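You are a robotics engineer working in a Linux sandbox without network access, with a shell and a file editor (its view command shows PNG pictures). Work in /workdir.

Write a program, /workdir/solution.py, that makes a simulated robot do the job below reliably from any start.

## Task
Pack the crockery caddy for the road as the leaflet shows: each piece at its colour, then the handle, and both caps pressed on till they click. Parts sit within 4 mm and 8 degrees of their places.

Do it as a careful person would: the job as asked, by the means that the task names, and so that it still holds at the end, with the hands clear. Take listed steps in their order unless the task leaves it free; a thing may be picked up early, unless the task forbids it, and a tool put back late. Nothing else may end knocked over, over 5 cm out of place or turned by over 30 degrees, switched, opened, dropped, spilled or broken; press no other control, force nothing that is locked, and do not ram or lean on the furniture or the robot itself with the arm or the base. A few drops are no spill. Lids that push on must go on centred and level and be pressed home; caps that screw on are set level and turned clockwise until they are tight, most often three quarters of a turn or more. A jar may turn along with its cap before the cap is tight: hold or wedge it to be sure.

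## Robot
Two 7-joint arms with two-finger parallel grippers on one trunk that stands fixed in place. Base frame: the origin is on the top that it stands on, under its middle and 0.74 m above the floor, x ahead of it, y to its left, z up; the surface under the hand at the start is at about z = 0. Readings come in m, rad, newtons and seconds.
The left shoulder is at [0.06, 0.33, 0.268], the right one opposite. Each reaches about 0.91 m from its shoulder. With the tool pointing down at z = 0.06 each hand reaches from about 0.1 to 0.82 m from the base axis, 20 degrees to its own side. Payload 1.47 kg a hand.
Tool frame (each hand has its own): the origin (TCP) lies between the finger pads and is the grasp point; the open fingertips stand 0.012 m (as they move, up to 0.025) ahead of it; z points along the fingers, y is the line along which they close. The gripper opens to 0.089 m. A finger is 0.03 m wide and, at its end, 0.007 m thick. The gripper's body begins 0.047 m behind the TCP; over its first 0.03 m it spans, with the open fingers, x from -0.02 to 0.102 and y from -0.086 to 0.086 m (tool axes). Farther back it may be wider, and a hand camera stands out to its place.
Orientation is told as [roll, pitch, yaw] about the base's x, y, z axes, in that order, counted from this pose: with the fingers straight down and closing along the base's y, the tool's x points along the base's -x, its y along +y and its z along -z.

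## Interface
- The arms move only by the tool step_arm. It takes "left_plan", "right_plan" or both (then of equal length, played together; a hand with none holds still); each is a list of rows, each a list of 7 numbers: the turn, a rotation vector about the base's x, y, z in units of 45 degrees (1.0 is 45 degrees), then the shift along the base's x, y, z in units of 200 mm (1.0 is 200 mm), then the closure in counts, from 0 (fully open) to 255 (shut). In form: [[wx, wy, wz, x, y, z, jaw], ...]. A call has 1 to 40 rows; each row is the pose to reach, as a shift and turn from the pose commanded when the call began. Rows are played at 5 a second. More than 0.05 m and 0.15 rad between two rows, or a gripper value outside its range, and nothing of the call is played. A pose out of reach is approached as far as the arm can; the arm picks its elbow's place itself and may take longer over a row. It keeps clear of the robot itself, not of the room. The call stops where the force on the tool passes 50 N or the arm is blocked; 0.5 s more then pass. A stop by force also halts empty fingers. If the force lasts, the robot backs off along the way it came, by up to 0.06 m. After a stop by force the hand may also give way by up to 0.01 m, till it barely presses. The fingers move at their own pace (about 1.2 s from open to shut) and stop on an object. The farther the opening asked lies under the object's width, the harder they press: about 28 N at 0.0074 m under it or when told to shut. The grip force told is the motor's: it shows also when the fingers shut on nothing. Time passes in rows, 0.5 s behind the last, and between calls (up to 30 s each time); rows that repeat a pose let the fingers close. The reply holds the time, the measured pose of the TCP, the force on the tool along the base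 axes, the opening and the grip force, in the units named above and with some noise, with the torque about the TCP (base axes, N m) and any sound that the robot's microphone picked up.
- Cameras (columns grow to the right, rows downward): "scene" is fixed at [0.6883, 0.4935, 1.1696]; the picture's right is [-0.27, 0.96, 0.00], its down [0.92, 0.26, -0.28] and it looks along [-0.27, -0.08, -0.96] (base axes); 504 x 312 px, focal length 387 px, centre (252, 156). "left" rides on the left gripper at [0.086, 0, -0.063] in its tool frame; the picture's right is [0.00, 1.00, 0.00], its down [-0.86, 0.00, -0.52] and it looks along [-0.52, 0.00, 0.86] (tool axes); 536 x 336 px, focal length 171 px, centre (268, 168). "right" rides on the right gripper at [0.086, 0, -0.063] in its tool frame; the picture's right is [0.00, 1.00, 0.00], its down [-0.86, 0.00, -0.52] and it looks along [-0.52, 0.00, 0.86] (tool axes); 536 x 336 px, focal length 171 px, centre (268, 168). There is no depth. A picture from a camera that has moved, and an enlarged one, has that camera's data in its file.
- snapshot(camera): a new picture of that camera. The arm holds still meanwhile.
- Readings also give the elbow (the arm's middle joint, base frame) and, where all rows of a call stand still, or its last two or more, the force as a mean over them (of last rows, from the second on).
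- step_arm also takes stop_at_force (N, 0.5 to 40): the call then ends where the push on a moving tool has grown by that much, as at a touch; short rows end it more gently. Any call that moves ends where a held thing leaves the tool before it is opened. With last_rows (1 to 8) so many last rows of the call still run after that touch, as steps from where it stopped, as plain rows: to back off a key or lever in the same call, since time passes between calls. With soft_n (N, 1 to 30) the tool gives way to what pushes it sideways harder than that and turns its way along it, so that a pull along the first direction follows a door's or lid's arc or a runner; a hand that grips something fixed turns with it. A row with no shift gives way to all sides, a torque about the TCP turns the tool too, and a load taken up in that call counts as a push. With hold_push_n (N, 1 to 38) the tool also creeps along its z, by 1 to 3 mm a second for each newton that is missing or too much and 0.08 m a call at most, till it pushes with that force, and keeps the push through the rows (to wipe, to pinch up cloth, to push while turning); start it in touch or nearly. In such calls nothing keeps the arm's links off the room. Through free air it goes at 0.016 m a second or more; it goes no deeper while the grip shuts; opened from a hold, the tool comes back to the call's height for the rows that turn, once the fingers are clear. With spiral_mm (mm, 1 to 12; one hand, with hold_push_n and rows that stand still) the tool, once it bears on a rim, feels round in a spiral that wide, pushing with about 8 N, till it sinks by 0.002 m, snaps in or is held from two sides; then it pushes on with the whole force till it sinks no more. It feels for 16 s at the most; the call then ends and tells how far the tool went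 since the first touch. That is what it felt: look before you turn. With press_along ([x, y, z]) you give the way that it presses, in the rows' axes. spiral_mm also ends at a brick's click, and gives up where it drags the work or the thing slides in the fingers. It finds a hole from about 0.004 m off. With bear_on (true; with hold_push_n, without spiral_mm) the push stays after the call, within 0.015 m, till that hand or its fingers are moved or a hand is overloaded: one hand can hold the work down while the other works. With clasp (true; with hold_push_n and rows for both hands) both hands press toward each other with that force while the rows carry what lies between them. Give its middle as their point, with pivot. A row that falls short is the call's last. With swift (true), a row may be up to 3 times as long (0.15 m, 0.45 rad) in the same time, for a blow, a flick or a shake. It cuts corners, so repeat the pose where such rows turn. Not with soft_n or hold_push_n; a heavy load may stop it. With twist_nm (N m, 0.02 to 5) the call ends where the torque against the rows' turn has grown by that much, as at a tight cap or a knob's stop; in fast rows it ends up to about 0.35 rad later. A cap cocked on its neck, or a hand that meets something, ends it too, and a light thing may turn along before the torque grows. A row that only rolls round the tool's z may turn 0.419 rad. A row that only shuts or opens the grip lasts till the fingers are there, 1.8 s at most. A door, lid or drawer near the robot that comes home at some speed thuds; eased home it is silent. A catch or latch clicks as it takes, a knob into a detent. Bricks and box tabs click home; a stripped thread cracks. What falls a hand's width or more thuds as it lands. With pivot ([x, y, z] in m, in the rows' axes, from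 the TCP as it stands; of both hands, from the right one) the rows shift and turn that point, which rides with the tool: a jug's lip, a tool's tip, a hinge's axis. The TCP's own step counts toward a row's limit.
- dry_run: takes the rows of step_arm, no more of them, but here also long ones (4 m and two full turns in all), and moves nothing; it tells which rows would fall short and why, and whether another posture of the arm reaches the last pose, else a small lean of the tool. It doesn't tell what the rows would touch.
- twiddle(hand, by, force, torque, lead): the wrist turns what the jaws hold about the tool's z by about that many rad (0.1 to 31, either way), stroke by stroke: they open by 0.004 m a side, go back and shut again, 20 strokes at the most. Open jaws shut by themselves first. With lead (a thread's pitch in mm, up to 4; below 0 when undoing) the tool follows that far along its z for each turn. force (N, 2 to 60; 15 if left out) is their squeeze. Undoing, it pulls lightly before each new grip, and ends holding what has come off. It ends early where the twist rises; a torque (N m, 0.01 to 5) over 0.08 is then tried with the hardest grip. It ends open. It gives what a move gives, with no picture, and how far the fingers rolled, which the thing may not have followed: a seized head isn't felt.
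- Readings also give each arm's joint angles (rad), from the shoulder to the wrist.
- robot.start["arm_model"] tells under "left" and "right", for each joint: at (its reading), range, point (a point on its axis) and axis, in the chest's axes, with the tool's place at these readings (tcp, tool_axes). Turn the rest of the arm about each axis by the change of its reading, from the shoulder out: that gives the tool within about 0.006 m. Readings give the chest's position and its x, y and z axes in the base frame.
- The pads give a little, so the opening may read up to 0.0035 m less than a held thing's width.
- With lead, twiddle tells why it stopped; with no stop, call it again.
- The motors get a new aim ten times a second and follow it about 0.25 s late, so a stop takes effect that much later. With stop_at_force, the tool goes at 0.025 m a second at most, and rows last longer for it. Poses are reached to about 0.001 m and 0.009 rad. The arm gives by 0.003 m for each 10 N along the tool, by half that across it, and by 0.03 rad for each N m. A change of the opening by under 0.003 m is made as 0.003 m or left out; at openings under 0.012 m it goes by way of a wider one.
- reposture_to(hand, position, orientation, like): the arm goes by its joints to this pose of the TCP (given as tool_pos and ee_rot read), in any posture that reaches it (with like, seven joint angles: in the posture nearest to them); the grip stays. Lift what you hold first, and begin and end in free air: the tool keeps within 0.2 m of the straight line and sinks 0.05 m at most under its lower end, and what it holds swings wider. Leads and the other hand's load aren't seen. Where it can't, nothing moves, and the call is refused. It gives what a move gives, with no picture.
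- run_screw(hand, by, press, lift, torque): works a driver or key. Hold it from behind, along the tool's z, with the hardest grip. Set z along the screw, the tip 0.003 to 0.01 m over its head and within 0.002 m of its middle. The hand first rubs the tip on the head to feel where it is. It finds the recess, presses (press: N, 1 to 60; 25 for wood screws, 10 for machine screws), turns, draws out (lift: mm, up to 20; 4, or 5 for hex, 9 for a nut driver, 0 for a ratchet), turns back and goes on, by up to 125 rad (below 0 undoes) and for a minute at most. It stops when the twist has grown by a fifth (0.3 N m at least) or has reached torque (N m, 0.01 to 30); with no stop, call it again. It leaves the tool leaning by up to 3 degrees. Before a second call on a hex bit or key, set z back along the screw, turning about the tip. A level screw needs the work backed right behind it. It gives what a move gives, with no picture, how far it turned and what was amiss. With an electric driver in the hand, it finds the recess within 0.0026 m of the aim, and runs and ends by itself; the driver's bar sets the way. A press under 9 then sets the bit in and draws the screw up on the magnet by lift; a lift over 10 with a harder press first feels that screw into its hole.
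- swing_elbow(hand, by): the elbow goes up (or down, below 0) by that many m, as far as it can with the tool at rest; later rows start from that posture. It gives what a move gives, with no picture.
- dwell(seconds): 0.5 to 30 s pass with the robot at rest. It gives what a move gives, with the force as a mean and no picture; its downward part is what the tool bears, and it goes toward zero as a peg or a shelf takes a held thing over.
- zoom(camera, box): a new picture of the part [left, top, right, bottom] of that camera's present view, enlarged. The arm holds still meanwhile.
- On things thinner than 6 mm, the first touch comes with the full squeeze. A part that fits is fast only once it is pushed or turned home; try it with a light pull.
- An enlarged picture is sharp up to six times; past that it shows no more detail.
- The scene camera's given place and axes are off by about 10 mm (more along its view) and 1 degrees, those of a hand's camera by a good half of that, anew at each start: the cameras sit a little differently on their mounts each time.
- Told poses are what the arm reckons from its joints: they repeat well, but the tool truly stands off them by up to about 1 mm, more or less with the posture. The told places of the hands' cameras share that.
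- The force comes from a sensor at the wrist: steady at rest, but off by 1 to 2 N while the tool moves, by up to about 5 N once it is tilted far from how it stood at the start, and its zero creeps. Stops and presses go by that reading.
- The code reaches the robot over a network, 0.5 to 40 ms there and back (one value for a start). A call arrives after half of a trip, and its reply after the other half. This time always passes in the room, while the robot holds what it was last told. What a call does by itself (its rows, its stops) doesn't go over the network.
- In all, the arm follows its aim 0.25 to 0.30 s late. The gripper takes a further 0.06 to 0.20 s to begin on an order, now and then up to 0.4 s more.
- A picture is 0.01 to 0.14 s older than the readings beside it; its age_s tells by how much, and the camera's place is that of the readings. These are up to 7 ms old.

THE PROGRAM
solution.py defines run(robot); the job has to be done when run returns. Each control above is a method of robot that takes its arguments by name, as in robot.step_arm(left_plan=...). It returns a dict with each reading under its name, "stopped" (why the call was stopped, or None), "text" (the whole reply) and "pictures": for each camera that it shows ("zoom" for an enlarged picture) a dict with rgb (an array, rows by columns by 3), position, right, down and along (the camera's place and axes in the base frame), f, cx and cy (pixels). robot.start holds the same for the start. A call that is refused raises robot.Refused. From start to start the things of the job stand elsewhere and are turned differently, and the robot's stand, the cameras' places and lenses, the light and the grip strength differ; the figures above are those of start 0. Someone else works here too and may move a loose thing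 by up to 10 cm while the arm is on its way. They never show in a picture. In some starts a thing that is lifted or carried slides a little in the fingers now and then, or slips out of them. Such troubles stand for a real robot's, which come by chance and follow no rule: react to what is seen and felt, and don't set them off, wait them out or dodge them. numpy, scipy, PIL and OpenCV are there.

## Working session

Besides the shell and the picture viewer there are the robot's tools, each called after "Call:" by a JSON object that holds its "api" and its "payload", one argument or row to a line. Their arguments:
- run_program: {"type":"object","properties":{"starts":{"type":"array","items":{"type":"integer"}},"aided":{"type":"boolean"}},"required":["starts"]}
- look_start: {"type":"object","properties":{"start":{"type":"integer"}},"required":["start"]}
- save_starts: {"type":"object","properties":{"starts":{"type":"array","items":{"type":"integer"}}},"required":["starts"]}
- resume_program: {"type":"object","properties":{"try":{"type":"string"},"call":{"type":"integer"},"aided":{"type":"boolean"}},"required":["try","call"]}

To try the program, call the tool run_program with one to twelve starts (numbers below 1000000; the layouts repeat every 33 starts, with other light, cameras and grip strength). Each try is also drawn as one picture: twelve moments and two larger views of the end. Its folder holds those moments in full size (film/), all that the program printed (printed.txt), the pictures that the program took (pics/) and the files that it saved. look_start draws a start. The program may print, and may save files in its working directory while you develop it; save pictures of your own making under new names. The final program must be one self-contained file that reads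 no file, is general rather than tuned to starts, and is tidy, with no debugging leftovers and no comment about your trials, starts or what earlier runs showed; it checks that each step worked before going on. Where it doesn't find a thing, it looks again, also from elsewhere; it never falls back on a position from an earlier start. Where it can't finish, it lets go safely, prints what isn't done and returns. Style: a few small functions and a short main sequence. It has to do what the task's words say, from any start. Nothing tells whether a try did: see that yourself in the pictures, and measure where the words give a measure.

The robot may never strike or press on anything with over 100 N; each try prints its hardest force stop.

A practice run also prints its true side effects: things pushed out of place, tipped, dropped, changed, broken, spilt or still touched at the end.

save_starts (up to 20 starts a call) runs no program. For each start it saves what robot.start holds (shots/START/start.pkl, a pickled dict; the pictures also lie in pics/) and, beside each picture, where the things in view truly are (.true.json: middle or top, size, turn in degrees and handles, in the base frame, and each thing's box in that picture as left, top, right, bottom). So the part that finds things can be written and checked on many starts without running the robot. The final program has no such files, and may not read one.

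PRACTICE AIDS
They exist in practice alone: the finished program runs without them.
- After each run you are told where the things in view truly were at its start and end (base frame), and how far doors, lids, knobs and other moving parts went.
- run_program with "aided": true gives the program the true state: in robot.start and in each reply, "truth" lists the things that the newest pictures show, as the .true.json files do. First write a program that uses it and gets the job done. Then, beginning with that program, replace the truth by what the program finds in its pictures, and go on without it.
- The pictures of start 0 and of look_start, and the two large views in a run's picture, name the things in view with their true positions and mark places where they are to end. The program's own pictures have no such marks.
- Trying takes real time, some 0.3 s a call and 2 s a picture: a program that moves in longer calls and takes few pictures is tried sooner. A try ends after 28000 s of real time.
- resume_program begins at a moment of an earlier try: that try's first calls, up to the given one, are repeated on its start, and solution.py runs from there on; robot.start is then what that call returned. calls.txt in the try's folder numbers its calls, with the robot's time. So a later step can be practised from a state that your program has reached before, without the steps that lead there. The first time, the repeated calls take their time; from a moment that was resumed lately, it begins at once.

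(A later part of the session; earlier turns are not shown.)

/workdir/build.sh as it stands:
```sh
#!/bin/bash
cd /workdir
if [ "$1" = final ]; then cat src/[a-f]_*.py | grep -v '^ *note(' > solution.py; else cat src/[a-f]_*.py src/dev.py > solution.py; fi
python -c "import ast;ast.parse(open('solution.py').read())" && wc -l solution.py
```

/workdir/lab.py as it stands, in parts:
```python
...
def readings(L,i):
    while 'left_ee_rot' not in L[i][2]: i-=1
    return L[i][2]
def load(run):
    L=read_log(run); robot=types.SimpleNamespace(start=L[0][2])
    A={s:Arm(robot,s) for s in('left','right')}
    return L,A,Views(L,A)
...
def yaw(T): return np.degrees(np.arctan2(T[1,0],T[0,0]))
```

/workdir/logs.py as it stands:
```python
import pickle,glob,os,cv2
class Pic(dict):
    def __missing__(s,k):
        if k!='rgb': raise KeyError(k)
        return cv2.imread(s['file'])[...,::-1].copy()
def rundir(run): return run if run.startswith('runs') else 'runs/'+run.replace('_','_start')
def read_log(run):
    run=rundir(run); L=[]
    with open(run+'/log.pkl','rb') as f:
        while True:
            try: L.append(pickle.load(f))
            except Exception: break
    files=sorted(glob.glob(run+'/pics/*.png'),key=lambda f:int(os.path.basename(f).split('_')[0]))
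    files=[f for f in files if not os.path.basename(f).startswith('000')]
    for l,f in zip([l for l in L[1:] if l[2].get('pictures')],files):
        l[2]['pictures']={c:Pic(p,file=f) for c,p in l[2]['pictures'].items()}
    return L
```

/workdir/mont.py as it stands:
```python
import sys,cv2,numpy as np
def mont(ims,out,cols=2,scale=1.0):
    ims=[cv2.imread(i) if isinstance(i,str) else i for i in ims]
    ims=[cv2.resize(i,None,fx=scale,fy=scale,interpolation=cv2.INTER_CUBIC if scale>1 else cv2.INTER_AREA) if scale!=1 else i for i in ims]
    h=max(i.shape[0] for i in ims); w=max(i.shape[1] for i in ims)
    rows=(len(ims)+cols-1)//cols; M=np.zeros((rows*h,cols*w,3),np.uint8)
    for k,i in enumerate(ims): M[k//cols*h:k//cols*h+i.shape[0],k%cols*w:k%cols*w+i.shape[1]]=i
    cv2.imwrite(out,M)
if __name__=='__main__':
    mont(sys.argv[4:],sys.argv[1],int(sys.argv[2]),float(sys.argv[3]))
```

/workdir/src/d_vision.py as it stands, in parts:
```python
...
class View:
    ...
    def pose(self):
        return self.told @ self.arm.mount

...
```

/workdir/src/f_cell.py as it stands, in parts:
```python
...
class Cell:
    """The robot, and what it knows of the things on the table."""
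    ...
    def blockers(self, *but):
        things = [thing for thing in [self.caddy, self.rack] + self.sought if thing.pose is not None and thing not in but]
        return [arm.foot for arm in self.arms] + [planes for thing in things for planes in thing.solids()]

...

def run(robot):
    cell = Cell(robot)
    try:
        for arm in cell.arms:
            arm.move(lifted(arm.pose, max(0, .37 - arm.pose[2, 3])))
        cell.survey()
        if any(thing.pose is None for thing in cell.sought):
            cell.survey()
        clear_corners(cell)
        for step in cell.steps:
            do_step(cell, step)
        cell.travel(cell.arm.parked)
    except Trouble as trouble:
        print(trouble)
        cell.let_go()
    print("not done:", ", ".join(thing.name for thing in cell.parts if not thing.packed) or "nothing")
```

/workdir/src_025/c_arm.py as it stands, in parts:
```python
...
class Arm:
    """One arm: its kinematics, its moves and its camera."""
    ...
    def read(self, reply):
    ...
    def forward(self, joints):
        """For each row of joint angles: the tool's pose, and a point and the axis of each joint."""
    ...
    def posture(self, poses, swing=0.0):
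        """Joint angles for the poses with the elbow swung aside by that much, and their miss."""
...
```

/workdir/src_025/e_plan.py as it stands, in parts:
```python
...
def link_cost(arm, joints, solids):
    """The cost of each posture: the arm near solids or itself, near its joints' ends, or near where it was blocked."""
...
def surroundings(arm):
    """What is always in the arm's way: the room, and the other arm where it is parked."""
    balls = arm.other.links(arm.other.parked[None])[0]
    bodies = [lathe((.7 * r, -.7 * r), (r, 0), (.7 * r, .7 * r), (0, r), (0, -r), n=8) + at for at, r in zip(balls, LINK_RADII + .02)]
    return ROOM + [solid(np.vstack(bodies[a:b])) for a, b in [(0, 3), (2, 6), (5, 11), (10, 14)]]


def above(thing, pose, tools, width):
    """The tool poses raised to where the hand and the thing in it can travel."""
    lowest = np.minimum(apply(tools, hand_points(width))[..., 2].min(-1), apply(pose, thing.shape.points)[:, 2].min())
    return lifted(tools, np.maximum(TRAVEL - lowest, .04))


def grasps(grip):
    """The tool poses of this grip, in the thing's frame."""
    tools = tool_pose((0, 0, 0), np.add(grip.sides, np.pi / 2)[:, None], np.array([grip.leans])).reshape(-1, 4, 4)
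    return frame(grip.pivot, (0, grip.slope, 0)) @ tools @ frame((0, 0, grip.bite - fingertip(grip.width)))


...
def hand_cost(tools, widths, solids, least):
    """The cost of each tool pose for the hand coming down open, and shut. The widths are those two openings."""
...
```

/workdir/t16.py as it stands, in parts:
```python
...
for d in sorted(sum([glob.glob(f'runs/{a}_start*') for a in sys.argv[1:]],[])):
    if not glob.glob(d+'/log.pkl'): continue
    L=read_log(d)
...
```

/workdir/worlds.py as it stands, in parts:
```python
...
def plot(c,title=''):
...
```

```bash
cd /workdir && (OMP_NUM_THREADS=1 timeout 570 python t18.py 0 1 2 3 4 5 6 7 10 > v/r0.txt 2>&1 & OMP_NUM_THREADS=1 timeout 570 python t18.py 11 12 13 14 15 16 17 18 19 > v/r1.txt 2>&1; wait); cat v/r0.txt v/r1.txt | awk '{print $1,$2,$3, ($0 ~ /NOT DONE/ ? "NOT DONE":""), ($0 ~ /HIGH/ ? "HIGH":""), NF}'; ./build.sh final; python -m pyflakes solution.py 2>&1 | head; awk 'length>135' solution.py | wc -l; ./build.sh
```

```text
0 cpu 1.1   37
1 cpu 1.0   35
2 cpu 1.1  HIGH 35
3 cpu 1.0   35
4 cpu 1.0  HIGH 39
5 cpu 1.1  HIGH 37
6 cpu 1.1   35
7 cpu 1.0   35
10 cpu 1.0  HIGH 36
11 cpu 1.0   35
12 cpu 1.0   35
13 cpu 1.1   35
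14 cpu 1.1   35
15 cpu 1.1   35
16 cpu 1.0   35
17 cpu 1.1  HIGH 36
18 cpu 1.1   35
19 cpu 1.0   35
1664 solution.py
python3.13: No module named pyflakes
2
1722 solution.py
```

```bash
cd /workdir && ./build.sh && grep -c "_travel_drop" solution.py; grep -c truth solution.py; rm -rf src_026 && cp -r src src_026; ls runs | tail -3; cat score.py
```

```text
1722 solution.py
0
0
025_start210
025_start212
025_start216
"""Final offsets (mm) of the coloured things from the middles of their slots, with the caddy fitted to the cups, egg cups and spoons."""
import sys,glob,numpy as np
from logs import *
C=("red","yellow","green","blue"); LANE={c:(k-1.5)*.036 for k,c in enumerate(C)}
SEAT={}
for c,p in dict(red=(-.049,-.125),blue=(-.049,.125),yellow=(.025,-.125),green=(.025,.125)).items(): SEAT[c+' picnic cup']=p
for c,p in dict(red=(.155,-.125),yellow=(.097,-.125),green=(.097,.125),blue=(.155,.125)).items(): SEAT[c+' egg cup']=p
for c in C: SEAT[c+' picnic spoon']=(.11,LANE[c]); SEAT[c+' picnic plate']=(0,LANE[c])
def measure(T):
    n=[k for k in SEAT if 'plate' not in k and k in T]; P=np.array([complex(*T[k][:2]) for k in n]); Q=np.array([complex(*SEAT[k]) for k in n])
    r=((P-P.mean())*(Q-Q.mean()).conj()).sum(); r/=abs(r)
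    return {k:((complex(*T[k][:2])-P.mean())/r+Q.mean()-complex(*SEAT[k]))*1000 for k in SEAT if k in T}
if __name__=='__main__':
  for d in sorted(glob.glob(f'runs/{sys.argv[1]}_start*'),key=lambda d:int(d.split('start')[1])):
    T={};tilt={}
    for l in read_log(d):
        for t in l[2].get('truth',[]): T[t['name']]=t['centre']; tilt[t['name']]=t.get('tilt',0)
    if not T: continue
    o=measure(T)
    print(d.split('start')[1].rjust(3),' '.join('(%.1f %.1f|%.1f l%d)'%(o[k].real,o[k].imag,abs(o[k]),90-tilt[k]) for k in o if 'plate' in k),'others max %.1f'%max(abs(v) for k,v in o.items() if 'plate' not in k),'spoon tilt',[tilt[k] for k in o if 'spoon' in k])
```

Call:
{"api": "run_program", "payload": {
  "starts": [20,21,22,23,24,25,26,27]
}}

```text
start 20: the program ran to its end; ended at 1182 s after 944 calls; force stops 0; side effects: none; picture: runs/026_start20/film.png
truly, at the start (base frame, m): red picnic plate middle [0.196, 0.001, 0.089], turned 90.0 degrees; red picnic cup middle [0.285, 0.835, 0.043], turned 173.0 degrees; red egg cup middle [0.488, -0.095, 0.019], turned -100.0 degrees; red picnic spoon middle [0.365, 0.626, 0.073], turned 154.0 degrees; yellow picnic plate middle [0.195, -0.071, 0.089], turned 90.0 degrees; yellow picnic cup middle [0.519, 0.619, 0.043], turned -46.0 degrees; yellow egg cup middle [0.333, -0.006, 0.019], turned -52.0 degrees; yellow picnic spoon middle [0.178, 0.701, 0.073], turned -162.0 degrees; green picnic plate middle [0.196, 0.037, 0.089], turned 90.0 degrees; green picnic cup middle [0.284, 0.625, 0.043], turned 21.0 degrees; green egg cup middle [0.47, 0.074, 0.019], turned -49.0 degrees; green picnic spoon middle [0.477, 0.714, 0.073], turned -9.0 degrees; blue picnic plate middle [0.196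, -0.035, 0.089], turned 90.0 degrees; blue picnic cup middle [0.241, 0.524, 0.043], turned 126.0 degrees; blue egg cup middle [0.5, 0.164, 0.019], turned 75.0 degrees; blue picnic spoon middle [0.336, 0.533, 0.073], turned -119.0 degrees
truly, at the end (base frame, m): red picnic plate middle [0.268, 0.244, 0.092], turned 178.0 degrees; red picnic cup middle [0.219, 0.175, 0.051], turned 82.0 degrees; red egg cup middle [0.424, 0.175, 0.027], turned -152.0 degrees; red picnic spoon middle [0.378, 0.247, 0.081], turned 90.0 degrees; yellow picnic plate middle [0.267, 0.28, 0.092], turned 178.0 degrees; yellow picnic cup middle [0.294, 0.176, 0.051], turned -55.0 degrees; yellow egg cup middle [0.366, 0.175, 0.027], turned -59.0 degrees; yellow picnic spoon middle [0.378, 0.282, 0.081], turned 91.0 degrees; green picnic plate middle [0.27, 0.316, 0.092], turned 179.0 degrees; green picnic cup middle [0.294, 0.425, 0.051], turned -63.0 degrees; green egg cup middle [0.366, 0.425, 0.027], turned 42.0 degrees; green picnic spoon middle [0.379, 0.318, 0.081], turned 90.0 degrees; blue picnic plate middle [0.269, 0.352, 0.092], turned 179.0 degrees; blue picnic cup middle [0.219, 0.425, 0.051], turned 85.0 degrees; blue egg cup middle [0.423, 0.424, 0.027], turned 142.0 degrees; blue picnic spoon middle [0.379, 0.354, 0.081], turned 90.0 degrees
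not done: nothing
real s 1832 cpu s 206 MB 401

start 21: the program ran to its end; ended at 1320 s after 1065 calls; force stops 0; side effects: none; picture: runs/026_start21/film.png
truly, at the start (base frame, m): red picnic plate middle [0.224, 0.052, 0.089], turned 85.0 degrees; red picnic cup middle [0.198, 0.803, 0.043], turned -157.0 degrees; red egg cup middle [0.441, 0.085, 0.019], turned 60.0 degrees; red picnic spoon middle [0.458, 0.733, 0.073], turned 75.0 degrees; yellow picnic plate middle [0.218, -0.019, 0.089], turned 85.0 degrees; yellow picnic cup middle [0.265, 0.526, 0.043], turned -138.0 degrees; yellow egg cup middle [0.408, 0.002, 0.019], turned 95.0 degrees; yellow picnic spoon middle [0.511, 0.623, 0.073], turned -98.0 degrees; green picnic plate middle [0.227, 0.088, 0.089], turned 85.0 degrees; green picnic cup middle [0.323, 0.626, 0.043], turned 67.0 degrees; green egg cup middle [0.485, -0.132, 0.019], turned 96.0 degrees; green picnic spoon middle [0.541, 0.559, 0.073], turned -163.0 degrees; blue picnic plate middle [0.221, 0.016, 0.089], turned 85.0 degrees; blue picnic cup middle [0.362, 0.815, 0.043], turned 163.0 degrees; blue egg cup middle [0.542, 0.09, 0.019], turned 37.0 degrees; blue picnic spoon middle [0.349, 0.725, 0.073], turned -154.0 degrees
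truly, at the end (base frame, m): red picnic plate middle [0.266, 0.244, 0.092], turned 178.0 degrees; red picnic cup middle [0.219, 0.176, 0.051], turned 42.0 degrees; red egg cup middle [0.424, 0.176, 0.027], turned 137.0 degrees; red picnic spoon middle [0.379, 0.246, 0.081], turned 90.0 degrees; yellow picnic plate middle [0.268, 0.281, 0.092], turned -173.0 degrees; yellow picnic cup middle [0.294, 0.174, 0.051], turned -121.0 degrees; yellow egg cup middle [0.366, 0.175, 0.027], turned 85.0 degrees; yellow picnic spoon middle [0.379, 0.283, 0.081], turned 91.0 degrees; green picnic plate middle [0.268, 0.317, 0.092], turned -173.0 degrees; green picnic cup middle [0.294, 0.426, 0.051], turned 177.0 degrees; green egg cup middle [0.364, 0.425, 0.027], turned 60.0 degrees; green picnic spoon middle [0.377, 0.318, 0.081], turned 90.0 degrees; blue picnic plate middle [0.269, 0.352, 0.092], turned 173.0 degrees; blue picnic cup middle [0.218, 0.426, 0.051], turned 149.0 degrees; blue egg cup middle [0.424, 0.426, 0.027], turned 103.0 degrees; blue picnic spoon middle [0.378, 0.355, 0.081], turned 90.0 degrees
blue plate: it slipped out of the fingers
not done: nothing
real s 1973 cpu s 230 MB 402

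start 22: the program ran to its end; ended at 888 s after 872 calls; force stops 0; side effects: none; picture: runs/026_start22/film.png
truly, at the start (base frame, m): red picnic plate middle [0.297, -0.008, 0.089], turned 96.0 degrees; red picnic cup middle [0.2, 0.563, 0.043], turned 174.0 degrees; red egg cup middle [0.437, 0.033, 0.019], turned -97.0 degrees; red picnic spoon middle [0.363, 0.498, 0.073], turned 70.0 degrees; yellow picnic plate middle [0.305, -0.08, 0.089], turned 96.0 degrees; yellow picnic cup middle [0.383, 0.83, 0.043], turned 119.0 degrees; yellow egg cup middle [0.461, -0.043, 0.019], turned 91.0 degrees; yellow picnic spoon middle [0.278, 0.562, 0.073], turned -166.0 degrees; green picnic plate middle [0.293, 0.028, 0.089], turned 96.0 degrees; green picnic cup middle [0.121, 0.436, 0.043], turned 131.0 degrees; green egg cup middle [0.502, -0.148, 0.019], turned 74.0 degrees; green picnic spoon middle [0.185, 0.692, 0.073], turned 177.0 degrees; blue picnic plate middle [0.301, -0.044, 0.089], turned 96.0 degrees; blue picnic cup middle [0.342, 0.669, 0.043], turned -175.0 degrees; blue egg cup middle [0.508, 0.045, 0.019], turned -171.0 degrees; blue picnic spoon middle [0.494, 0.501, 0.073], turned -96.0 degrees
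truly, at the end (base frame, m): red picnic plate middle [0.269, 0.244, 0.092], turned 179.0 degrees; red picnic cup middle [0.218, 0.174, 0.051], turned -55.0 degrees; red egg cup middle [0.437, 0.033, 0.019], turned -97.0 degrees; red picnic spoon middle [0.28, 0.662, 0.073], turned 0.0 degrees; yellow picnic plate middle [0.27, 0.28, 0.092], turned 180.0 degrees; yellow picnic cup middle [0.294, 0.174, 0.051], turned 127.0 degrees; yellow egg cup middle [0.461, -0.043, 0.019], turned 91.0 degrees; yellow picnic spoon middle [0.278, 0.562, 0.073], turned -166.0 degrees; green picnic plate middle [0.27, 0.316, 0.092], turned 180.0 degrees; green picnic cup middle [0.042, 0.461, 0.043], turned 129.0 degrees; green egg cup middle [0.502, -0.148, 0.019], turned 74.0 degrees; green picnic spoon middle [0.185, 0.692, 0.073], turned 177.0 degrees; blue picnic plate middle [0.269, 0.352, 0.092], turned 179.0 degrees; blue picnic cup middle [0.22, 0.426, 0.051], turned 171.0 degrees; blue egg cup middle [0.508, 0.045, 0.019], turned -171.0 degrees; blue picnic spoon middle [0.494, 0.501, 0.073], turned -96.0 degrees
green cup: there is no room to take it
green cup: it is not to be seen, or there is no room to take it
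green cup: it is not to be seen, or there is no room to take it
green cup: it is not to be seen, or there is no room to take it
green cup: it is not to be seen, or there is no room to take it
green cup: it is not to be seen, or there is no room to take it
a step could not be finished
not done: green cup, red egg cup, yellow egg cup, green egg cup, blue egg cup, red spoon, yellow spoon, green spoon, blue spoon, salt pot, handle, right cap, left cap
real s 1429 cpu s 201 MB 402

start 23: the program ran to its end; ended at 1303 s after 1066 calls; force stops 0; side effects: none; picture: runs/026_start23/film.png
truly, at the start (base frame, m): red picnic plate middle [0.237, 0.02, 0.089], turned 105.0 degrees; red picnic cup middle [0.171, 0.562, 0.043], turned 86.0 degrees; red egg cup middle [0.083, -0.076, 0.019], turned 129.0 degrees; red picnic spoon middle [0.236, 0.609, 0.073], turned -27.0 degrees; yellow picnic plate middle [0.255, -0.05, 0.089], turned 105.0 degrees; yellow picnic cup middle [0.425, 0.746, 0.043], turned 177.0 degrees; yellow egg cup middle [0.447, 0.148, 0.019], turned 71.0 degrees; yellow picnic spoon middle [0.241, 0.5, 0.073], turned 132.0 degrees; green picnic plate middle [0.228, 0.055, 0.089], turned 105.0 degrees; green picnic cup middle [0.285, 0.815, 0.043], turned -64.0 degrees; green egg cup middle [0.439, -0.11, 0.019], turned -72.0 degrees; green picnic spoon middle [0.19, 0.497, 0.073], turned 66.0 degrees; blue picnic plate middle [0.246, -0.015, 0.089], turned 105.0 degrees; blue picnic cup middle [0.156, 0.664, 0.043], turned -108.0 degrees; blue egg cup middle [0.364, -0.167, 0.019], turned -171.0 degrees; blue picnic spoon middle [0.346, 0.497, 0.073], turned -65.0 degrees
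truly, at the end (base frame, m): red picnic plate middle [0.225, 0.234, 0.092], turned 174.0 degrees; red picnic cup middle [0.172, 0.168, 0.051], turned -161.0 degrees; red egg cup middle [0.375, 0.153, 0.027], turned 151.0 degrees; red picnic spoon middle [0.335, 0.227, 0.081], turned 85.0 degrees; yellow picnic plate middle [0.228, 0.27, 0.092], turned 174.0 degrees; yellow picnic cup middle [0.245, 0.163, 0.051], turned 43.0 degrees; yellow egg cup middle [0.318, 0.158, 0.027], turned 55.0 degrees; yellow picnic spoon middle [0.339, 0.263, 0.081], turned 85.0 degrees; green picnic plate middle [0.233, 0.305, 0.092], turned 171.0 degrees; green picnic cup middle [0.264, 0.413, 0.051], turned 34.0 degrees; green egg cup middle [0.336, 0.407, 0.027], turned -42.0 degrees; green picnic spoon middle [0.342, 0.298, 0.081], turned 86.0 degrees; blue picnic plate middle [0.234, 0.342, 0.092], turned 175.0 degrees; blue picnic cup middle [0.191, 0.419, 0.051], turned -53.0 degrees; blue egg cup middle [0.394, 0.402, 0.027], turned -88.0 degrees; blue picnic spoon middle [0.344, 0.335, 0.081], turned 86.0 degrees
blue plate: it slipped out of the fingers
not done: nothing
real s 1972 cpu s 243 MB 401

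start 24: the program ran to its end; ended at 1257 s after 977 calls; force stops 0; side effects: none; picture: runs/026_start24/film.png
truly, at the start (base frame, m): red picnic plate middle [0.208, 0.002, 0.089], turned 75.0 degrees; red picnic cup middle [0.177, 0.781, 0.043], turned 103.0 degrees; red egg cup middle [0.492, -0.023, 0.019], turned -77.0 degrees; red picnic spoon middle [0.288, 0.706, 0.073], turned -119.0 degrees; yellow picnic plate middle [0.189, -0.068, 0.089], turned 75.0 degrees; yellow picnic cup middle [0.295, 0.564, 0.043], turned 167.0 degrees; yellow egg cup middle [0.399, -0.057, 0.019], turned 41.0 degrees; yellow picnic spoon middle [0.481, 0.586, 0.073], turned -16.0 degrees; green picnic plate middle [0.217, 0.037, 0.089], turned 75.0 degrees; green picnic cup middle [0.201, 0.58, 0.043], turned 43.0 degrees; green picnic spoon middle [0.341, 0.495, 0.073], turned -115.0 degrees; blue picnic plate middle [0.199, -0.033, 0.089], turned 75.0 degrees; blue picnic cup middle [0.498, 0.734, 0.043], turned -88.0 degrees; blue egg cup middle [0.475, -0.092, 0.019], turned 89.0 degrees; blue picnic spoon middle [0.351, 0.672, 0.073], turned -166.0 degrees; salt pot middle [0.199, 0.705, 0.031], turned 96.0 degrees
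truly, at the end (base frame, m): red picnic plate middle [0.271, 0.244, 0.092], turned 178.0 degrees; red picnic cup middle [0.219, 0.177, 0.051], turned -90.0 degrees; red egg cup middle [0.424, 0.175, 0.027], turned 18.0 degrees; red picnic spoon middle [0.378, 0.246, 0.081], turned 91.0 degrees; yellow picnic plate middle [0.269, 0.28, 0.092], turned 178.0 degrees; yellow picnic cup middle [0.294, 0.175, 0.051], turned -10.0 degrees; yellow egg cup middle [0.366, 0.174, 0.027], turned 79.0 degrees; yellow picnic spoon middle [0.378, 0.281, 0.081], turned 90.0 degrees; green picnic plate middle [0.271, 0.316, 0.092], turned 178.0 degrees; green picnic cup middle [0.294, 0.425, 0.051], turned 87.0 degrees; green egg cup middle [0.366, 0.425, 0.027], turned 153.0 degrees; green picnic spoon middle [0.378, 0.319, 0.081], turned 90.0 degrees; blue picnic plate middle [0.271, 0.352, 0.092], turned 179.0 degrees; blue picnic cup middle [0.22, 0.426, 0.051], turned 54.0 degrees; blue egg cup middle [0.424, 0.425, 0.027], turned 176.0 degrees; blue picnic spoon middle [0.379, 0.353, 0.081], turned 90.0 degrees
not done: nothing
real s 1911 cpu s 219 MB 402

start 25: the program ran to its end; ended at 1331 s after 1110 calls; force stops 0; side effects: none; picture: runs/026_start25/film.png
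truly, at the start (base frame, m): red picnic plate middle [0.368, 0.02, 0.089], turned 92.0 degrees; red picnic cup middle [0.206, 0.651, 0.043], turned -81.0 degrees; red egg cup middle [0.432, -0.217, 0.019], turned -85.0 degrees; red picnic spoon middle [0.266, 0.802, 0.073], turned 69.0 degrees; yellow picnic plate middle [0.371, -0.052, 0.089], turned 92.0 degrees; yellow picnic cup middle [0.349, 0.565, 0.043], turned 94.0 degrees; yellow egg cup middle [0.509, -0.016, 0.019], turned -111.0 degrees; yellow picnic spoon middle [0.279, 0.567, 0.073], turned 16.0 degrees; green picnic plate middle [0.367, 0.056, 0.089], turned 92.0 degrees; green picnic cup middle [0.181, 0.544, 0.043], turned 37.0 degrees; green egg cup middle [0.523, 0.131, 0.019], turned 50.0 degrees; green picnic spoon middle [0.141, 0.708, 0.073], turned -166.0 degrees; blue picnic plate middle [0.37, -0.016, 0.089], turned 92.0 degrees; blue picnic cup middle [0.321, 0.661, 0.043], turned 80.0 degrees; blue egg cup middle [0.504, -0.093, 0.019], turned 30.0 degrees; blue picnic spoon middle [0.439, 0.753, 0.073], turned -73.0 degrees
truly, at the end (base frame, m): red picnic plate middle [0.268, 0.245, 0.092], turned -176.0 degrees; red picnic cup middle [0.221, 0.174, 0.051], turned 130.0 degrees; red egg cup middle [0.423, 0.174, 0.027], turned 44.0 degrees; red picnic spoon middle [0.379, 0.246, 0.081], turned 90.0 degrees; yellow picnic plate middle [0.269, 0.28, 0.092], turned 179.0 degrees; yellow picnic cup middle [0.294, 0.175, 0.051], turned 57.0 degrees; yellow egg cup middle [0.367, 0.175, 0.027], turned -159.0 degrees; yellow picnic spoon middle [0.378, 0.283, 0.081], turned 90.0 degrees; green picnic plate middle [0.268, 0.316, 0.092], turned 179.0 degrees; green picnic cup middle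 [0.293, 0.425, 0.051], turned -45.0 degrees; green egg cup middle [0.365, 0.425, 0.027], turned 65.0 degrees; green picnic spoon middle [0.379, 0.317, 0.081], turned 90.0 degrees; blue picnic plate middle [0.268, 0.352, 0.092], turned 179.0 degrees; blue picnic cup middle [0.22, 0.425, 0.051], turned 25.0 degrees; blue egg cup middle [0.423, 0.425, 0.027], turned 63.0 degrees; blue picnic spoon middle [0.379, 0.353, 0.081], turned 90.0 degrees
yellow plate: a plate is not where it was
blue plate: a plate is not where it was
not done: nothing
real s 1931 cpu s 228 MB 402

start 26: the program ran to its end; ended at 1720 s after 1464 calls; force stops 0; side effects: none; picture: runs/026_start26/film.png
truly, at the start (base frame, m): red picnic plate middle [0.207, -0.014, 0.089], turned 79.0 degrees; red picnic cup middle [0.463, 0.777, 0.043], turned -168.0 degrees; red egg cup middle [0.413, -0.059, 0.019], turned -127.0 degrees; red picnic spoon middle [0.383, 0.72, 0.073], turned -58.0 degrees; yellow picnic plate middle [0.194, -0.085, 0.089], turned 79.0 degrees; yellow picnic cup middle [0.329, 0.634, 0.043], turned -61.0 degrees; yellow egg cup middle [0.407, 0.068, 0.019], turned 128.0 degrees; yellow picnic spoon middle [0.465, 0.505, 0.073], turned 147.0 degrees; green picnic plate middle [0.214, 0.021, 0.089], turned 79.0 degrees; green picnic cup middle [0.182, 0.638, 0.043], turned 173.0 degrees; green egg cup middle [0.324, -0.156, 0.019], turned 6.0 degrees; green picnic spoon middle [0.51, 0.701, 0.073], turned -58.0 degrees; blue picnic plate middle [0.201, -0.049, 0.089], turned 79.0 degrees; blue picnic cup middle [0.298, 0.831, 0.043], turned 19.0 degrees; blue egg cup middle [0.512, -0.067, 0.019], turned -71.0 degrees; blue picnic spoon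 middle [0.242, 0.747, 0.073], turned -72.0 degrees
truly, at the end (base frame, m): red picnic plate middle [0.27, 0.244, 0.092], turned 178.0 degrees; red picnic cup middle [0.219, 0.174, 0.051], turned -41.0 degrees; red egg cup middle [0.423, 0.175, 0.027], turned -144.0 degrees; red picnic spoon middle [0.379, 0.246, 0.081], turned 90.0 degrees; yellow picnic plate middle [0.269, 0.28, 0.092], turned 179.0 degrees; yellow picnic cup middle [0.292, 0.176, 0.051], turned -53.0 degrees; yellow egg cup middle [0.365, 0.175, 0.027], turned 140.0 degrees; yellow picnic spoon middle [0.379, 0.282, 0.081], turned 91.0 degrees; green picnic plate middle [0.27, 0.317, 0.092], turned -178.0 degrees; green picnic cup middle [0.293, 0.426, 0.051], turned -125.0 degrees; green egg cup middle [0.364, 0.426, 0.027], turned 28.0 degrees; green picnic spoon middle [0.378, 0.318, 0.081], turned 90.0 degrees; blue picnic plate middle [0.269, 0.354, 0.092], turned -171.0 degrees; blue picnic cup middle [0.219, 0.426, 0.051], turned 4.0 degrees; blue egg cup middle [0.423, 0.425, 0.027], turned -21.0 degrees; blue picnic spoon middle [0.379, 0.354, 0.081], turned 90.0 degrees
yellow cup: it slipped out of the fingers
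blue spoon: it slipped out of the fingers
blue spoon: it is not to be seen, or there is no room to take it
REFUSED 973 reposture_to it found no way there; nothing moved
blue spoon: the robot refused a move (it found no way there; nothing moved)
not done: nothing
real s 2642 cpu s 476 MB 837

start 27: the program ran to its end; ended at 922 s after 926 calls; force stops 0; side effects: none; picture: runs/026_start27/film.png
truly, at the start (base frame, m): red picnic plate middle [0.268, 0.003, 0.089], turned 85.0 degrees; red picnic cup middle [0.211, 0.841, 0.043], turned -22.0 degrees; red egg cup middle [0.222, -0.17, 0.019], turned -161.0 degrees; red picnic spoon middle [0.335, 0.714, 0.073], turned 130.0 degrees; yellow picnic plate middle [0.261, -0.069, 0.089], turned 85.0 degrees; yellow picnic cup middle [0.336, 0.543, 0.043], turned -115.0 degrees; yellow egg cup middle [0.492, -0.058, 0.019], turned -156.0 degrees; yellow picnic spoon middle [0.525, 0.433, 0.073], turned -26.0 degrees; green picnic plate middle [0.271, 0.039, 0.089], turned 85.0 degrees; green picnic cup middle [0.315, 0.633, 0.043], turned 0.0 degrees; green egg cup middle [0.344, -0.149, 0.019], turned 113.0 degrees; green picnic spoon middle [0.254, 0.56, 0.073], turned -167.0 degrees; blue picnic plate middle [0.264, -0.033, 0.089], turned 85.0 degrees; blue picnic cup middle [0.403, 0.769, 0.043], turned -176.0 degrees; blue egg cup middle [0.418, -0.081, 0.019], turned 170.0 degrees; blue picnic spoon middle [0.484, 0.62, 0.073], turned 21.0 degrees
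truly, at the end (base frame, m): red picnic plate middle [0.267, 0.244, 0.092], turned 179.0 degrees; red picnic cup middle [0.219, 0.176, 0.051], turned -134.0 degrees; red egg cup middle [0.147, -0.149, 0.019], turned -161.0 degrees; red picnic spoon middle [0.335, 0.714, 0.073], turned 130.0 degrees; yellow picnic plate middle [0.268, 0.28, 0.092], turned 179.0 degrees; yellow picnic cup middle [0.294, 0.175, 0.051], turned -95.0 degrees; yellow egg cup middle [0.492, -0.058, 0.019], turned -156.0 degrees; yellow picnic spoon middle [0.525, 0.433, 0.073], turned -26.0 degrees; green picnic plate middle [0.267, 0.316, 0.092], turned 180.0 degrees; green picnic cup middle [0.294, 0.426, 0.051], turned 72.0 degrees; green egg cup middle [0.344, -0.149, 0.019], turned 113.0 degrees; green picnic spoon middle [0.254, 0.56, 0.073], turned -167.0 degrees; blue picnic plate middle [0.267, 0.352, 0.092], turned 179.0 degrees; blue picnic cup middle [0.219, 0.426, 0.051], turned -63.0 degrees; blue egg cup middle [0.418, -0.081, 0.019], turned 170.0 degrees; blue picnic spoon middle [0.484, 0.62, 0.073], turned 21.0 degrees
REFUSED 409 reposture_to it found no way there; nothing moved
red egg cup: the robot refused a move (it found no way there; nothing moved)
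REFUSED 496 reposture_to it found no way there; nothing moved
red egg cup: the robot refused a move (it found no way there; nothing moved)
REFUSED 581 reposture_to it found no way there; nothing moved
red egg cup: the robot refused a move (it found no way there; nothing moved)
REFUSED 668 reposture_to it found no way there; nothing moved
red egg cup: the robot refused a move (it found no way there; nothing moved)
REFUSED 753 reposture_to it found no way there; nothing moved
red egg cup: the robot refused a move (it found no way there; nothing moved)
REFUSED 841 reposture_to it found no way there; nothing moved
red egg cup: the robot refused a move (it found no way there; nothing moved)
a step could not be finished
not done: red egg cup, yellow egg cup, green egg cup, blue egg cup, red spoon, yellow spoon, green spoon, blue spoon, salt pot, handle, right cap, left cap
real s 1469 cpu s 208 MB 402
```

```bash
cd /workdir; grep -v "  there\|  hold\|  low \|  ease\|  tap\|  caddy\|  bias\|  width\|seated\|  down" runs/026_start22/notes.txt | cut -c1-140 | head -50; echo; grep -v "  there\|  hold\|  low \|  ease\|  tap\|  caddy\|  bias\|  width\|seated\|  down" runs/026_start27/notes.txt | cut -c1-140 | head -50; python - <<'E'
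from logs import *
import numpy as np
for r,ids in (('026_27',[407,408,409,496,581]),('026_26',[971,972,973])):
    L=read_log(r)
    for i in ids:
        l=L[i]; print(r,i,l[0],{k:(np.round(v,3).tolist() if not isinstance(v,str) else v) for k,v in l[1].items()},l[2].get('refused'),l[2].get('right_joint angles'),l[2].get('left_joint angles'))
E
```

```text
  85 red plate 2.363 left tilt -19.479
 115 yellow plate 1.854 left tilt -19.481
 146 green plate 1.359 left tilt -19.477
 175 blue plate 3.275 left tilt -19.480
 230 red cup 2.732 left tilt -29.221
 267 blue cup 3.251 left tilt -38.961
 299 yellow cup 2.580 left tilt -38.961
 334 ASIDE red spoon [0.280 0.660] [0.0 0.0 1.0]
 334 red spoon 0.313 left tilt 0.000
 366 green cup 7.118 left tilt -38.961
 374   doubt green cup 0.005 0.679 [-81.6 23.8 0.0]
 376 TROUBLE green cup there is no room to take it
 460 TROUBLE green cup no room
 541 TROUBLE green cup no room
 624 TROUBLE green cup no room
 705 TROUBLE green cup no room
 789 TROUBLE green cup no room

  86 red plate 2.366 left tilt -19.478
 116 yellow plate 1.839 left tilt -19.479
 146 green plate 1.366 left tilt -19.478
 174 blue plate 3.277 left tilt -19.480
 230 red cup 1.775 left tilt -29.221
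 277 blue cup 2.980 left tilt -38.961
 310 yellow cup 2.786 left tilt -29.221
 342 green cup 3.988 left tilt -29.221
 396 red egg cup 1.592 left tilt 0.000
 406   doubt red egg cup 0.000 0.599 [-75.2 22.2 -0.0]
 408 red egg cup 1.765 left tilt -0.000
 409 TROUBLE red egg cup the robot refused a move (it found no way there; nothing moved)
 493 red egg cup 1.778 left tilt 0.000
 496 TROUBLE red egg cup the robot refused a move (it found no way there; nothing moved)
 579 red egg cup 1.781 left tilt 0.000
 581 TROUBLE red egg cup the robot refused a move (it found no way there; nothing moved)
 665 red egg cup 1.777 left tilt 0.000
 668 TROUBLE red egg cup the robot refused a move (it found no way there; nothing moved)
 751 red egg cup 1.778 left tilt 0.000
 753 TROUBLE red egg cup the robot refused a move (it found no way there; nothing moved)
 838 red egg cup 1.778 left tilt 0.000
 841 TROUBLE red egg cup the robot refused a move (it found no way there; nothing moved)
026_27 407 step_arm {'left_plan': [[0.0, 0.0, 0.0, 0.0, 0.0, 0.038, 83.0], [0.0, 0.0, 0.0, 0.0, 0.0, 0.075, 83.0], [0.0, 0.0, 0.0, 0.0, 0.0, 0.112, 83.0], [0.0, 0.0, 0.0, 0.0, 0.0, 0.15, 83.0], [0.0, 0.0, 0.0, 0.0, 0.0, 0.15, 83.0]]} None [-0.654, -0.026, -0.04, 1.791, 0.48, 1.899, 0.777] [1.21, 0.312, 0.052, 1.969, -0.021, 0.86, -0.251]
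026_27 408 step_arm {'left_plan': [[0.0, 0.0, 0.0, 0.0, -0.001, 0.219, 83.0], [0.0, 0.0, 0.0, 0.001, -0.002, 0.437, 83.0], [0.0, 0.0, 0.0, 0.001, -0.003, 0.656, 83.0], [0.0, 0.0, 0.0, 0.001, -0.003, 0.656, 83.0]]} None [-0.654, -0.026, -0.04, 1.791, 0.48, 1.899, 0.778] [1.187, 0.175, 0.079, 1.761, -0.014, 1.204, -0.255]
026_27 409 reposture_to {'hand': 'left', 'position': [0.148, -0.148, 0.27], 'orientation': [0.0, -0.0, 1.628], 'like': [1.39, 0.031, 0.0, 1.884, 0.0, 1.226, -0.124]} it found no way there; nothing moved None None
026_27 496 reposture_to {'hand': 'left', 'position': [0.148, -0.15, 0.27], 'orientation': [0.0, 0.0, 1.623], 'like': [1.39, 0.036, 0.0, 1.878, 0.0, 1.227, -0.129]} it found no way there; nothing moved None None
026_27 581 reposture_to {'hand': 'left', 'position': [0.148, -0.15, 0.27], 'orientation': [0.0, 0.0, 1.639], 'like': [1.39, 0.035, 0.0, 1.879, 0.0, 1.227, -0.112]} it found no way there; nothing moved None None
026_26 971 reposture_to {'hand': 'left', 'position': [0.34, 0.56, 0.116], 'orientation': [0.297, -0.053, -0.145], 'like': [-1.263, -0.386, 0.708, 2.805, 0.145, 0.403, 2.315]} None [-0.464, -0.033, -0.227, 1.794, 0.473, 1.894, 0.784] [-1.258, -0.386, 0.702, 2.803, 0.145, 0.407, 2.313]
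026_26 972 reposture_to {'hand': 'left', 'position': [0.32, 0.56, 0.119], 'orientation': [0.275, -0.205, -0.114], 'like': [-1.287, -0.505, 0.734, 2.89, 0.698, 0.381, 1.874]} None [-0.464, -0.033, -0.227, 1.794, 0.473, 1.894, 0.784] [-1.269, -0.503, 0.714, 2.892, 0.67, 0.377, 1.899]
026_26 973 reposture_to {'hand': 'left', 'position': [0.26, 0.56, 0.167], 'orientation': [0.111, -0.674, -0.038], 'like': [-1.871, -0.958, 0.644, 2.965, 1.312, 1.238, 1.094]} it found no way there; nothing moved None None
```

View /workdir/runs/026_start22/film.png

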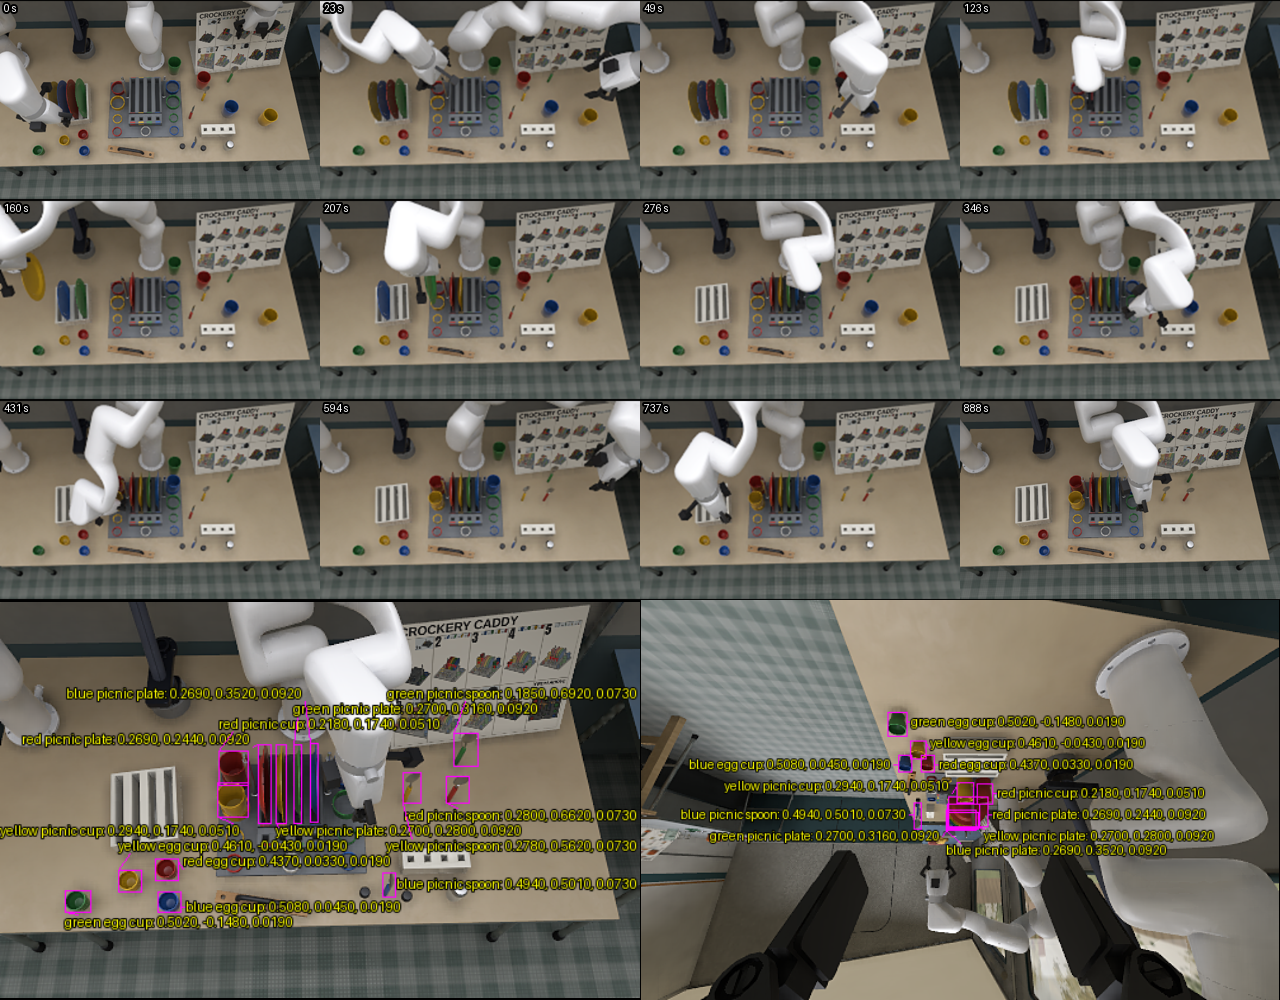

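```bash
cd /workdir && cat > state.py <<'E'
"""Replays a run with the source it was made with, and saves the things' poses at a call: state.py run upto"""
import sys,glob,pickle,os,types
from logs import *
run,upto=rundir(sys.argv[1]),int(sys.argv[2])
def note(*a): pass
exec(''.join(open(f).read() for f in sorted(glob.glob(f'/workdir/src_{run[5:8]}/[a-f]_*.py'))).replace('def run(robot):\n    cell = Cell(robot)','def run_(robot):\n    cell = Cell(robot); globals()["CELL_"] = cell'))
class Stop(Exception): pass
class Replay:
    class Refused(Exception): pass
    def __init__(s): s.L=read_log(run); s.start=s.L[0][2]; s.i=0
    def __getattr__(s,name):
        def call(**k):
            s.i+=1
            if s.i>=len(s.L) or s.i>upto or s.L[s.i][0]!=name: raise Stop(s.i,name)
            if 'refused' in s.L[s.i][2]: raise s.Refused(s.L[s.i][2]['refused'])
            return s.L[s.i][2]
        return call
r=Replay()
try: run_(r)
except Stop as e: print('stopped',e)
c=CELL_
pickle.dump(dict(start=r.start,table=c.table,things={t.name:(t.pose,t.packed,t.troubles) for t in [c.caddy,c.rack]+c.sought},arms={a.side:(a.joints,a.pose,a.opening,a.gain,a.mount) for a in c.arms},busy=c.arm.side,held=c.held and c.held.name,hold=c.hold),open(f'v/state_{sys.argv[1]}_{upto}.pkl','wb'))
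E
cat >> lab.py <<'E'
def restore(name,cls=None):
    S=pickle.load(open(f'/workdir/v/state_{name}.pkl','rb')); c=(cls or Cell)(types.SimpleNamespace(start=S['start'])); c.table=S['table']
    c.by={t.name:t for t in [c.caddy,c.rack]+c.sought}
    for n,t in c.by.items(): t.pose,t.packed,t.troubles=S['things'][n]
    for a in c.arms:
        a.joints,a.pose,a.opening,a.gain,a.mount=S['arms'][a.side]
        if a.side==S['busy']: c.arm=a
    return c
E
(OMP_NUM_THREADS=1 python state.py 026_22 461 & OMP_NUM_THREADS=1 python state.py 026_27 408; wait); cat worlds.py | head -50; sed -n 1,60p kin.py
```

```text
stopped (409, 'reposture_to')
green cup: there is no room to take it
green cup: it is not to be seen, or there is no room to take it
stopped (462, 'reposture_to')
from lab import *
def world(s):
    for f in sorted(glob.glob(f'v/cal_*_start{s}.pkl'))[::-1]: return pickle.load(open(f,'rb'))[1]
    W=pickle.load(open(f'v/world{s}.pkl','rb')); T=truth(s)
    W['spoon stand']=W['stand']
    for n in W:
        if n.endswith(' spoon'): W[n]=frame(W[n][:3,3],(0,0,np.radians(T[n]['yaw'])))
    c=np.mean([W[k+' plate'][:3,3] for k in COLOURS],0); W['plate rack']=frame((c[0],c[1],0),(0,0,np.radians(yaw(W['red plate']))))
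    return W
def cell_for(W,s=0):
    c=Cell(types.SimpleNamespace(start=pickle.load(open(f'shots/{s}/start.pkl','rb'))))
    for t in [c.caddy,c.rack]+c.sought: t.pose=W[t.name]
    return c
def plot(c,title=''):
    I=np.full((620,760,3),235,np.uint8); P=lambda p:np.c_[(p[:,1]+.32)*600,(p[:,0]+.2)*750].astype(np.int32)
    P=lambda p:np.c_[(p[:,1]+.3)*620,(p[:,0]+.12)*620].astype(np.int32)
    col=dict(red=(0,0,220),yellow=(0,190,230),green=(0,160,0),blue=(220,80,0))
    for t in [c.caddy]+c.sought:
        if t.pose is None: continue
        for X,_ in t.shape.outlines: cv2.polylines(I,[cv2.convexHull(P(apply(t.pose,X)))],True,col.get(t.name.split()[0],(60,60,60)),1)
    cv2.circle(I,tuple(P(np.array([[.06,.33]]))[0].tolist()),38,(0,0,0)); cv2.putText(I,title,(3,16),0,.6,(0,0,0))
    return I[:460]
if __name__=='__main__':
    mont([plot(cell_for(world(s)),str(s)) for s in (0,1,2,3,4,5,6,7,9,10,11)],'v/a.png',3,.8)
import numpy as np,pickle
from scipy.spatial.transform import Rotation as Rot
np.set_printoptions(precision=3,suppress=True,linewidth=170)
class K:
    def __init__(s,st,h):
        m=st['arm_model'][h]; s.at=np.array(m['at']); s.pt=np.array(m['point'])+st['chest position']; s.ax=np.array(m['axis']); s.ax/=np.linalg.norm(s.ax,axis=1)[:,None]
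        s.tcp=np.array(m['tcp'])+st['chest position']; s.R=np.array(m['tool_axes']).T; s.rng=np.array(m['range'])
    def fk(s,q):
        R=np.eye(3);t=np.zeros(3);P=[];A=[]
        for i in range(7):
            P.append(R@s.pt[i]+t);A.append(R@s.ax[i])
            r=Rot.from_rotvec(s.ax[i]*(q[i]-s.at[i])).as_matrix()
            t=t+R@(s.pt[i]-r@s.pt[i]);R=R@r
        return R@s.tcp+t,R@s.R,np.array(P),np.array(A)
```

```bash
cd /workdir && cat > t51.py <<'E'
from worlds import *
c=restore('026_22_461'); t=c.by['green cup']; arm=c.arms[1]
print(t.pose[:3,3],'leaflet',c.by['leaflet'].pose[:3,3],yaw(c.by['leaflet'].pose)); print(arm.limits.T, arm.points)
cv2.imwrite('v/a.png',plot(c))
B=c.blockers(t)
for grip in t.grips+t.rescues[:2]:
    holds=grasps(grip); tools=(t.pose@t.shape.alike@holds[:,None]).reshape(-1,4,4)
    h=hand_cost(tools,(grip.opening,grip.width),B,.001); ok=np.isfinite(h)
    print(grip.pivot,grip.bite,'hand ok',ok.sum())
    for k in np.flatnonzero(ok)[:400]:
        low=np.repeat(tools[k][None],13,0); sw=np.linspace(-1.8,1.8,13)
        j,miss=arm.posture(low,sw); hi=above(t,t.pose,low,grip.width); j2,miss2=arm.posture(hi,sw)
        lc=link_cost(arm,j,B+surroundings(arm)); lc2=link_cost(arm,j2,B+surroundings(arm))
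        play=np.minimum(j - arm.limits[:, 0], arm.limits[:, 1] - j).min(1)
        g=np.where(miss<1e-4,lc,np.inf); g2=np.where(miss2<1e-4,lc2,np.inf)
        if np.isfinite(g).any(): b=g.argmin(); print('  dir',np.round(tools[k][:3,2],2),'cam',np.round(tools[k][:3,0],2),'h %.1f'%h[k],'low %.1f'%g[b],'high %.1f'%g2[b],sw[b],np.round(j[b],2))
E
OMP_NUM_THREADS=1 python t51.py | cut -c1-200 | head -60
```

```text
[0.041  0.4614 0.    ] leaflet [0.1202 0.7509 0.    ] 6.640084182465611
[[-3.0543 -2.0246 -3.0543 -0.0524 -3.0543 -1.6581 -3.0543]
 [ 3.0543  2.0595  3.0543  3.1591  3.0543  3.1067  3.0543]] [[0.0599 0.33   0.268 ]
 [0.0599 0.33   0.268 ]
 [0.0496 0.2569 0.5516]
 [0.0558 0.3073 0.5648]
 [0.0983 0.6522 0.514 ]
 [0.0983 0.6522 0.514 ]
 [0.1076 0.7275 0.4169]]
(0, 0, 0.078) 0.02 hand ok 0
(0, 0, 0.082) 0.018 hand ok 0
(0, 0, 0.082) 0.013 hand ok 0
(0, 0, 0.075) 0.012 hand ok 0
(0, 0, 0.045) 0.012 hand ok 0
```

View /workdir/v/a.png

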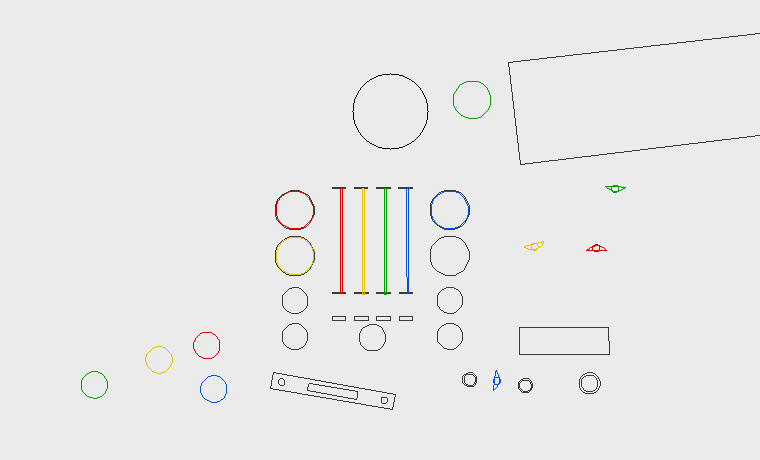

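```bash
cd /workdir && cat > t52.py <<'E'
from lab import *
seen=set(); OK=[]
for d in sorted(glob.glob('runs/0[12]*_start*')):
    if not os.path.exists(d+'/log.pkl') or int(d[5:8])<13: continue
    L=read_log(d); r=types.SimpleNamespace(start=L[0][2]); A={s:Arm(r,s) for s in('left','right')}
    for i,l in enumerate(L):
        if l[0]!='reposture_to' or 'like' not in l[1]: continue
        s=l[1]['hand']; o='left' if s=='right' else 'right'; R=readings(L,i-1); q0=np.array(R[s+'_joint angles']); q=np.array(l[1]['like']); qo=np.array(R[o+'_joint angles'])
        OK.append((d[5:].replace('start',''),i,s,q0,q,qo,R[s+'_width'],'refused' in l[2], None if 'refused' in l[2] else np.array(l[2][s+'_joint angles'])))
pickle.dump(OK,open('v/swings.pkl','wb'))
print(len(OK))
for x in OK:
    if x[7]: print(x[0],x[1],x[2],np.round(x[3],2),np.round(x[4],2),np.round(A[x[2]].forward(x[4][None])[0][0,:3,3],3),x[6])
E
OMP_NUM_THREADS=1 python t52.py | cut -c1-200
```

```text
27532
021_68 2291 left [-1.94 -0.37  1.75  2.39 -0.16  0.71  0.08] [-1.28  0.25  1.2   2.28 -0.78  1.06  0.51] [0.46  0.46  0.115] 0.034
022_100 340 left [ 1.   -0.62 -0.37  2.35  0.09  1.62 -0.81] [ 1.42 -0.46 -0.01  2.38 -0.52  1.9   2.47] [0.215 0.17  0.301] 0.0584
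022_100 460 left [ 1.24 -0.86 -0.48  2.41 -0.07  1.54 -0.26] [ 1.42 -0.45 -0.    2.36 -0.52  1.91  2.46] [0.215 0.169 0.307] 0.0601
022_113 784 left [ 1.11 -0.76 -1.86  2.32 -2.33  0.69  2.81] [ 0.16  0.74 -1.15  2.44 -0.57 -0.7   2.05] [0.44  0.74  0.108] 0.0121
022_113 904 left [ 1.12 -0.76 -1.86  2.32 -2.32  0.7   2.81] [ 0.18  0.76 -1.17  2.44 -0.59 -0.7   2.08] [0.44  0.74  0.108] 0.0121
026_26 973 left [-1.27 -0.5   0.71  2.89  0.67  0.38  1.9 ] [-1.87 -0.96  0.64  2.97  1.31  1.24  1.09] [0.26  0.56  0.166] 0.0122
026_27 409 left [ 1.19  0.18  0.08  1.76 -0.01  1.2  -0.26] [ 1.39  0.03  0.    1.88  0.    1.23 -0.12] [ 0.148 -0.148  0.27 ] 0.0599
026_27 496 left [ 0.77 -0.11  0.07  1.96  0.01  1.29  0.53] [ 1.39  0.04  0.    1.88  0.    1.23 -0.13] [ 0.148 -0.15   0.27 ] 0.0599
026_27 581 left [ 0.53 -0.23  0.02  2.09  0.01  1.29  0.72] [ 1.39  0.04  0.    1.88  0.    1.23 -0.11] [ 0.148 -0.15   0.27 ] 0.0599
026_27 668 left [ 0.79 -0.11  0.05  1.96  0.    1.29  0.55] [ 1.39  0.04  0.    1.88  0.    1.23 -0.11] [ 0.148 -0.15   0.27 ] 0.0599
026_27 753 left [ 0.54 -0.24  0.01  2.09  0.    1.29  0.72] [ 1.39  0.04  0.    1.88  0.    1.23 -0.11] [ 0.148 -0.149  0.27 ] 0.0599
026_27 841 left [ 0.79 -0.11  0.05  1.96  0.    1.3   0.55] [ 1.39  0.04  0.    1.88  0.    1.23 -0.12] [ 0.148 -0.15   0.27 ] 0.0599
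```

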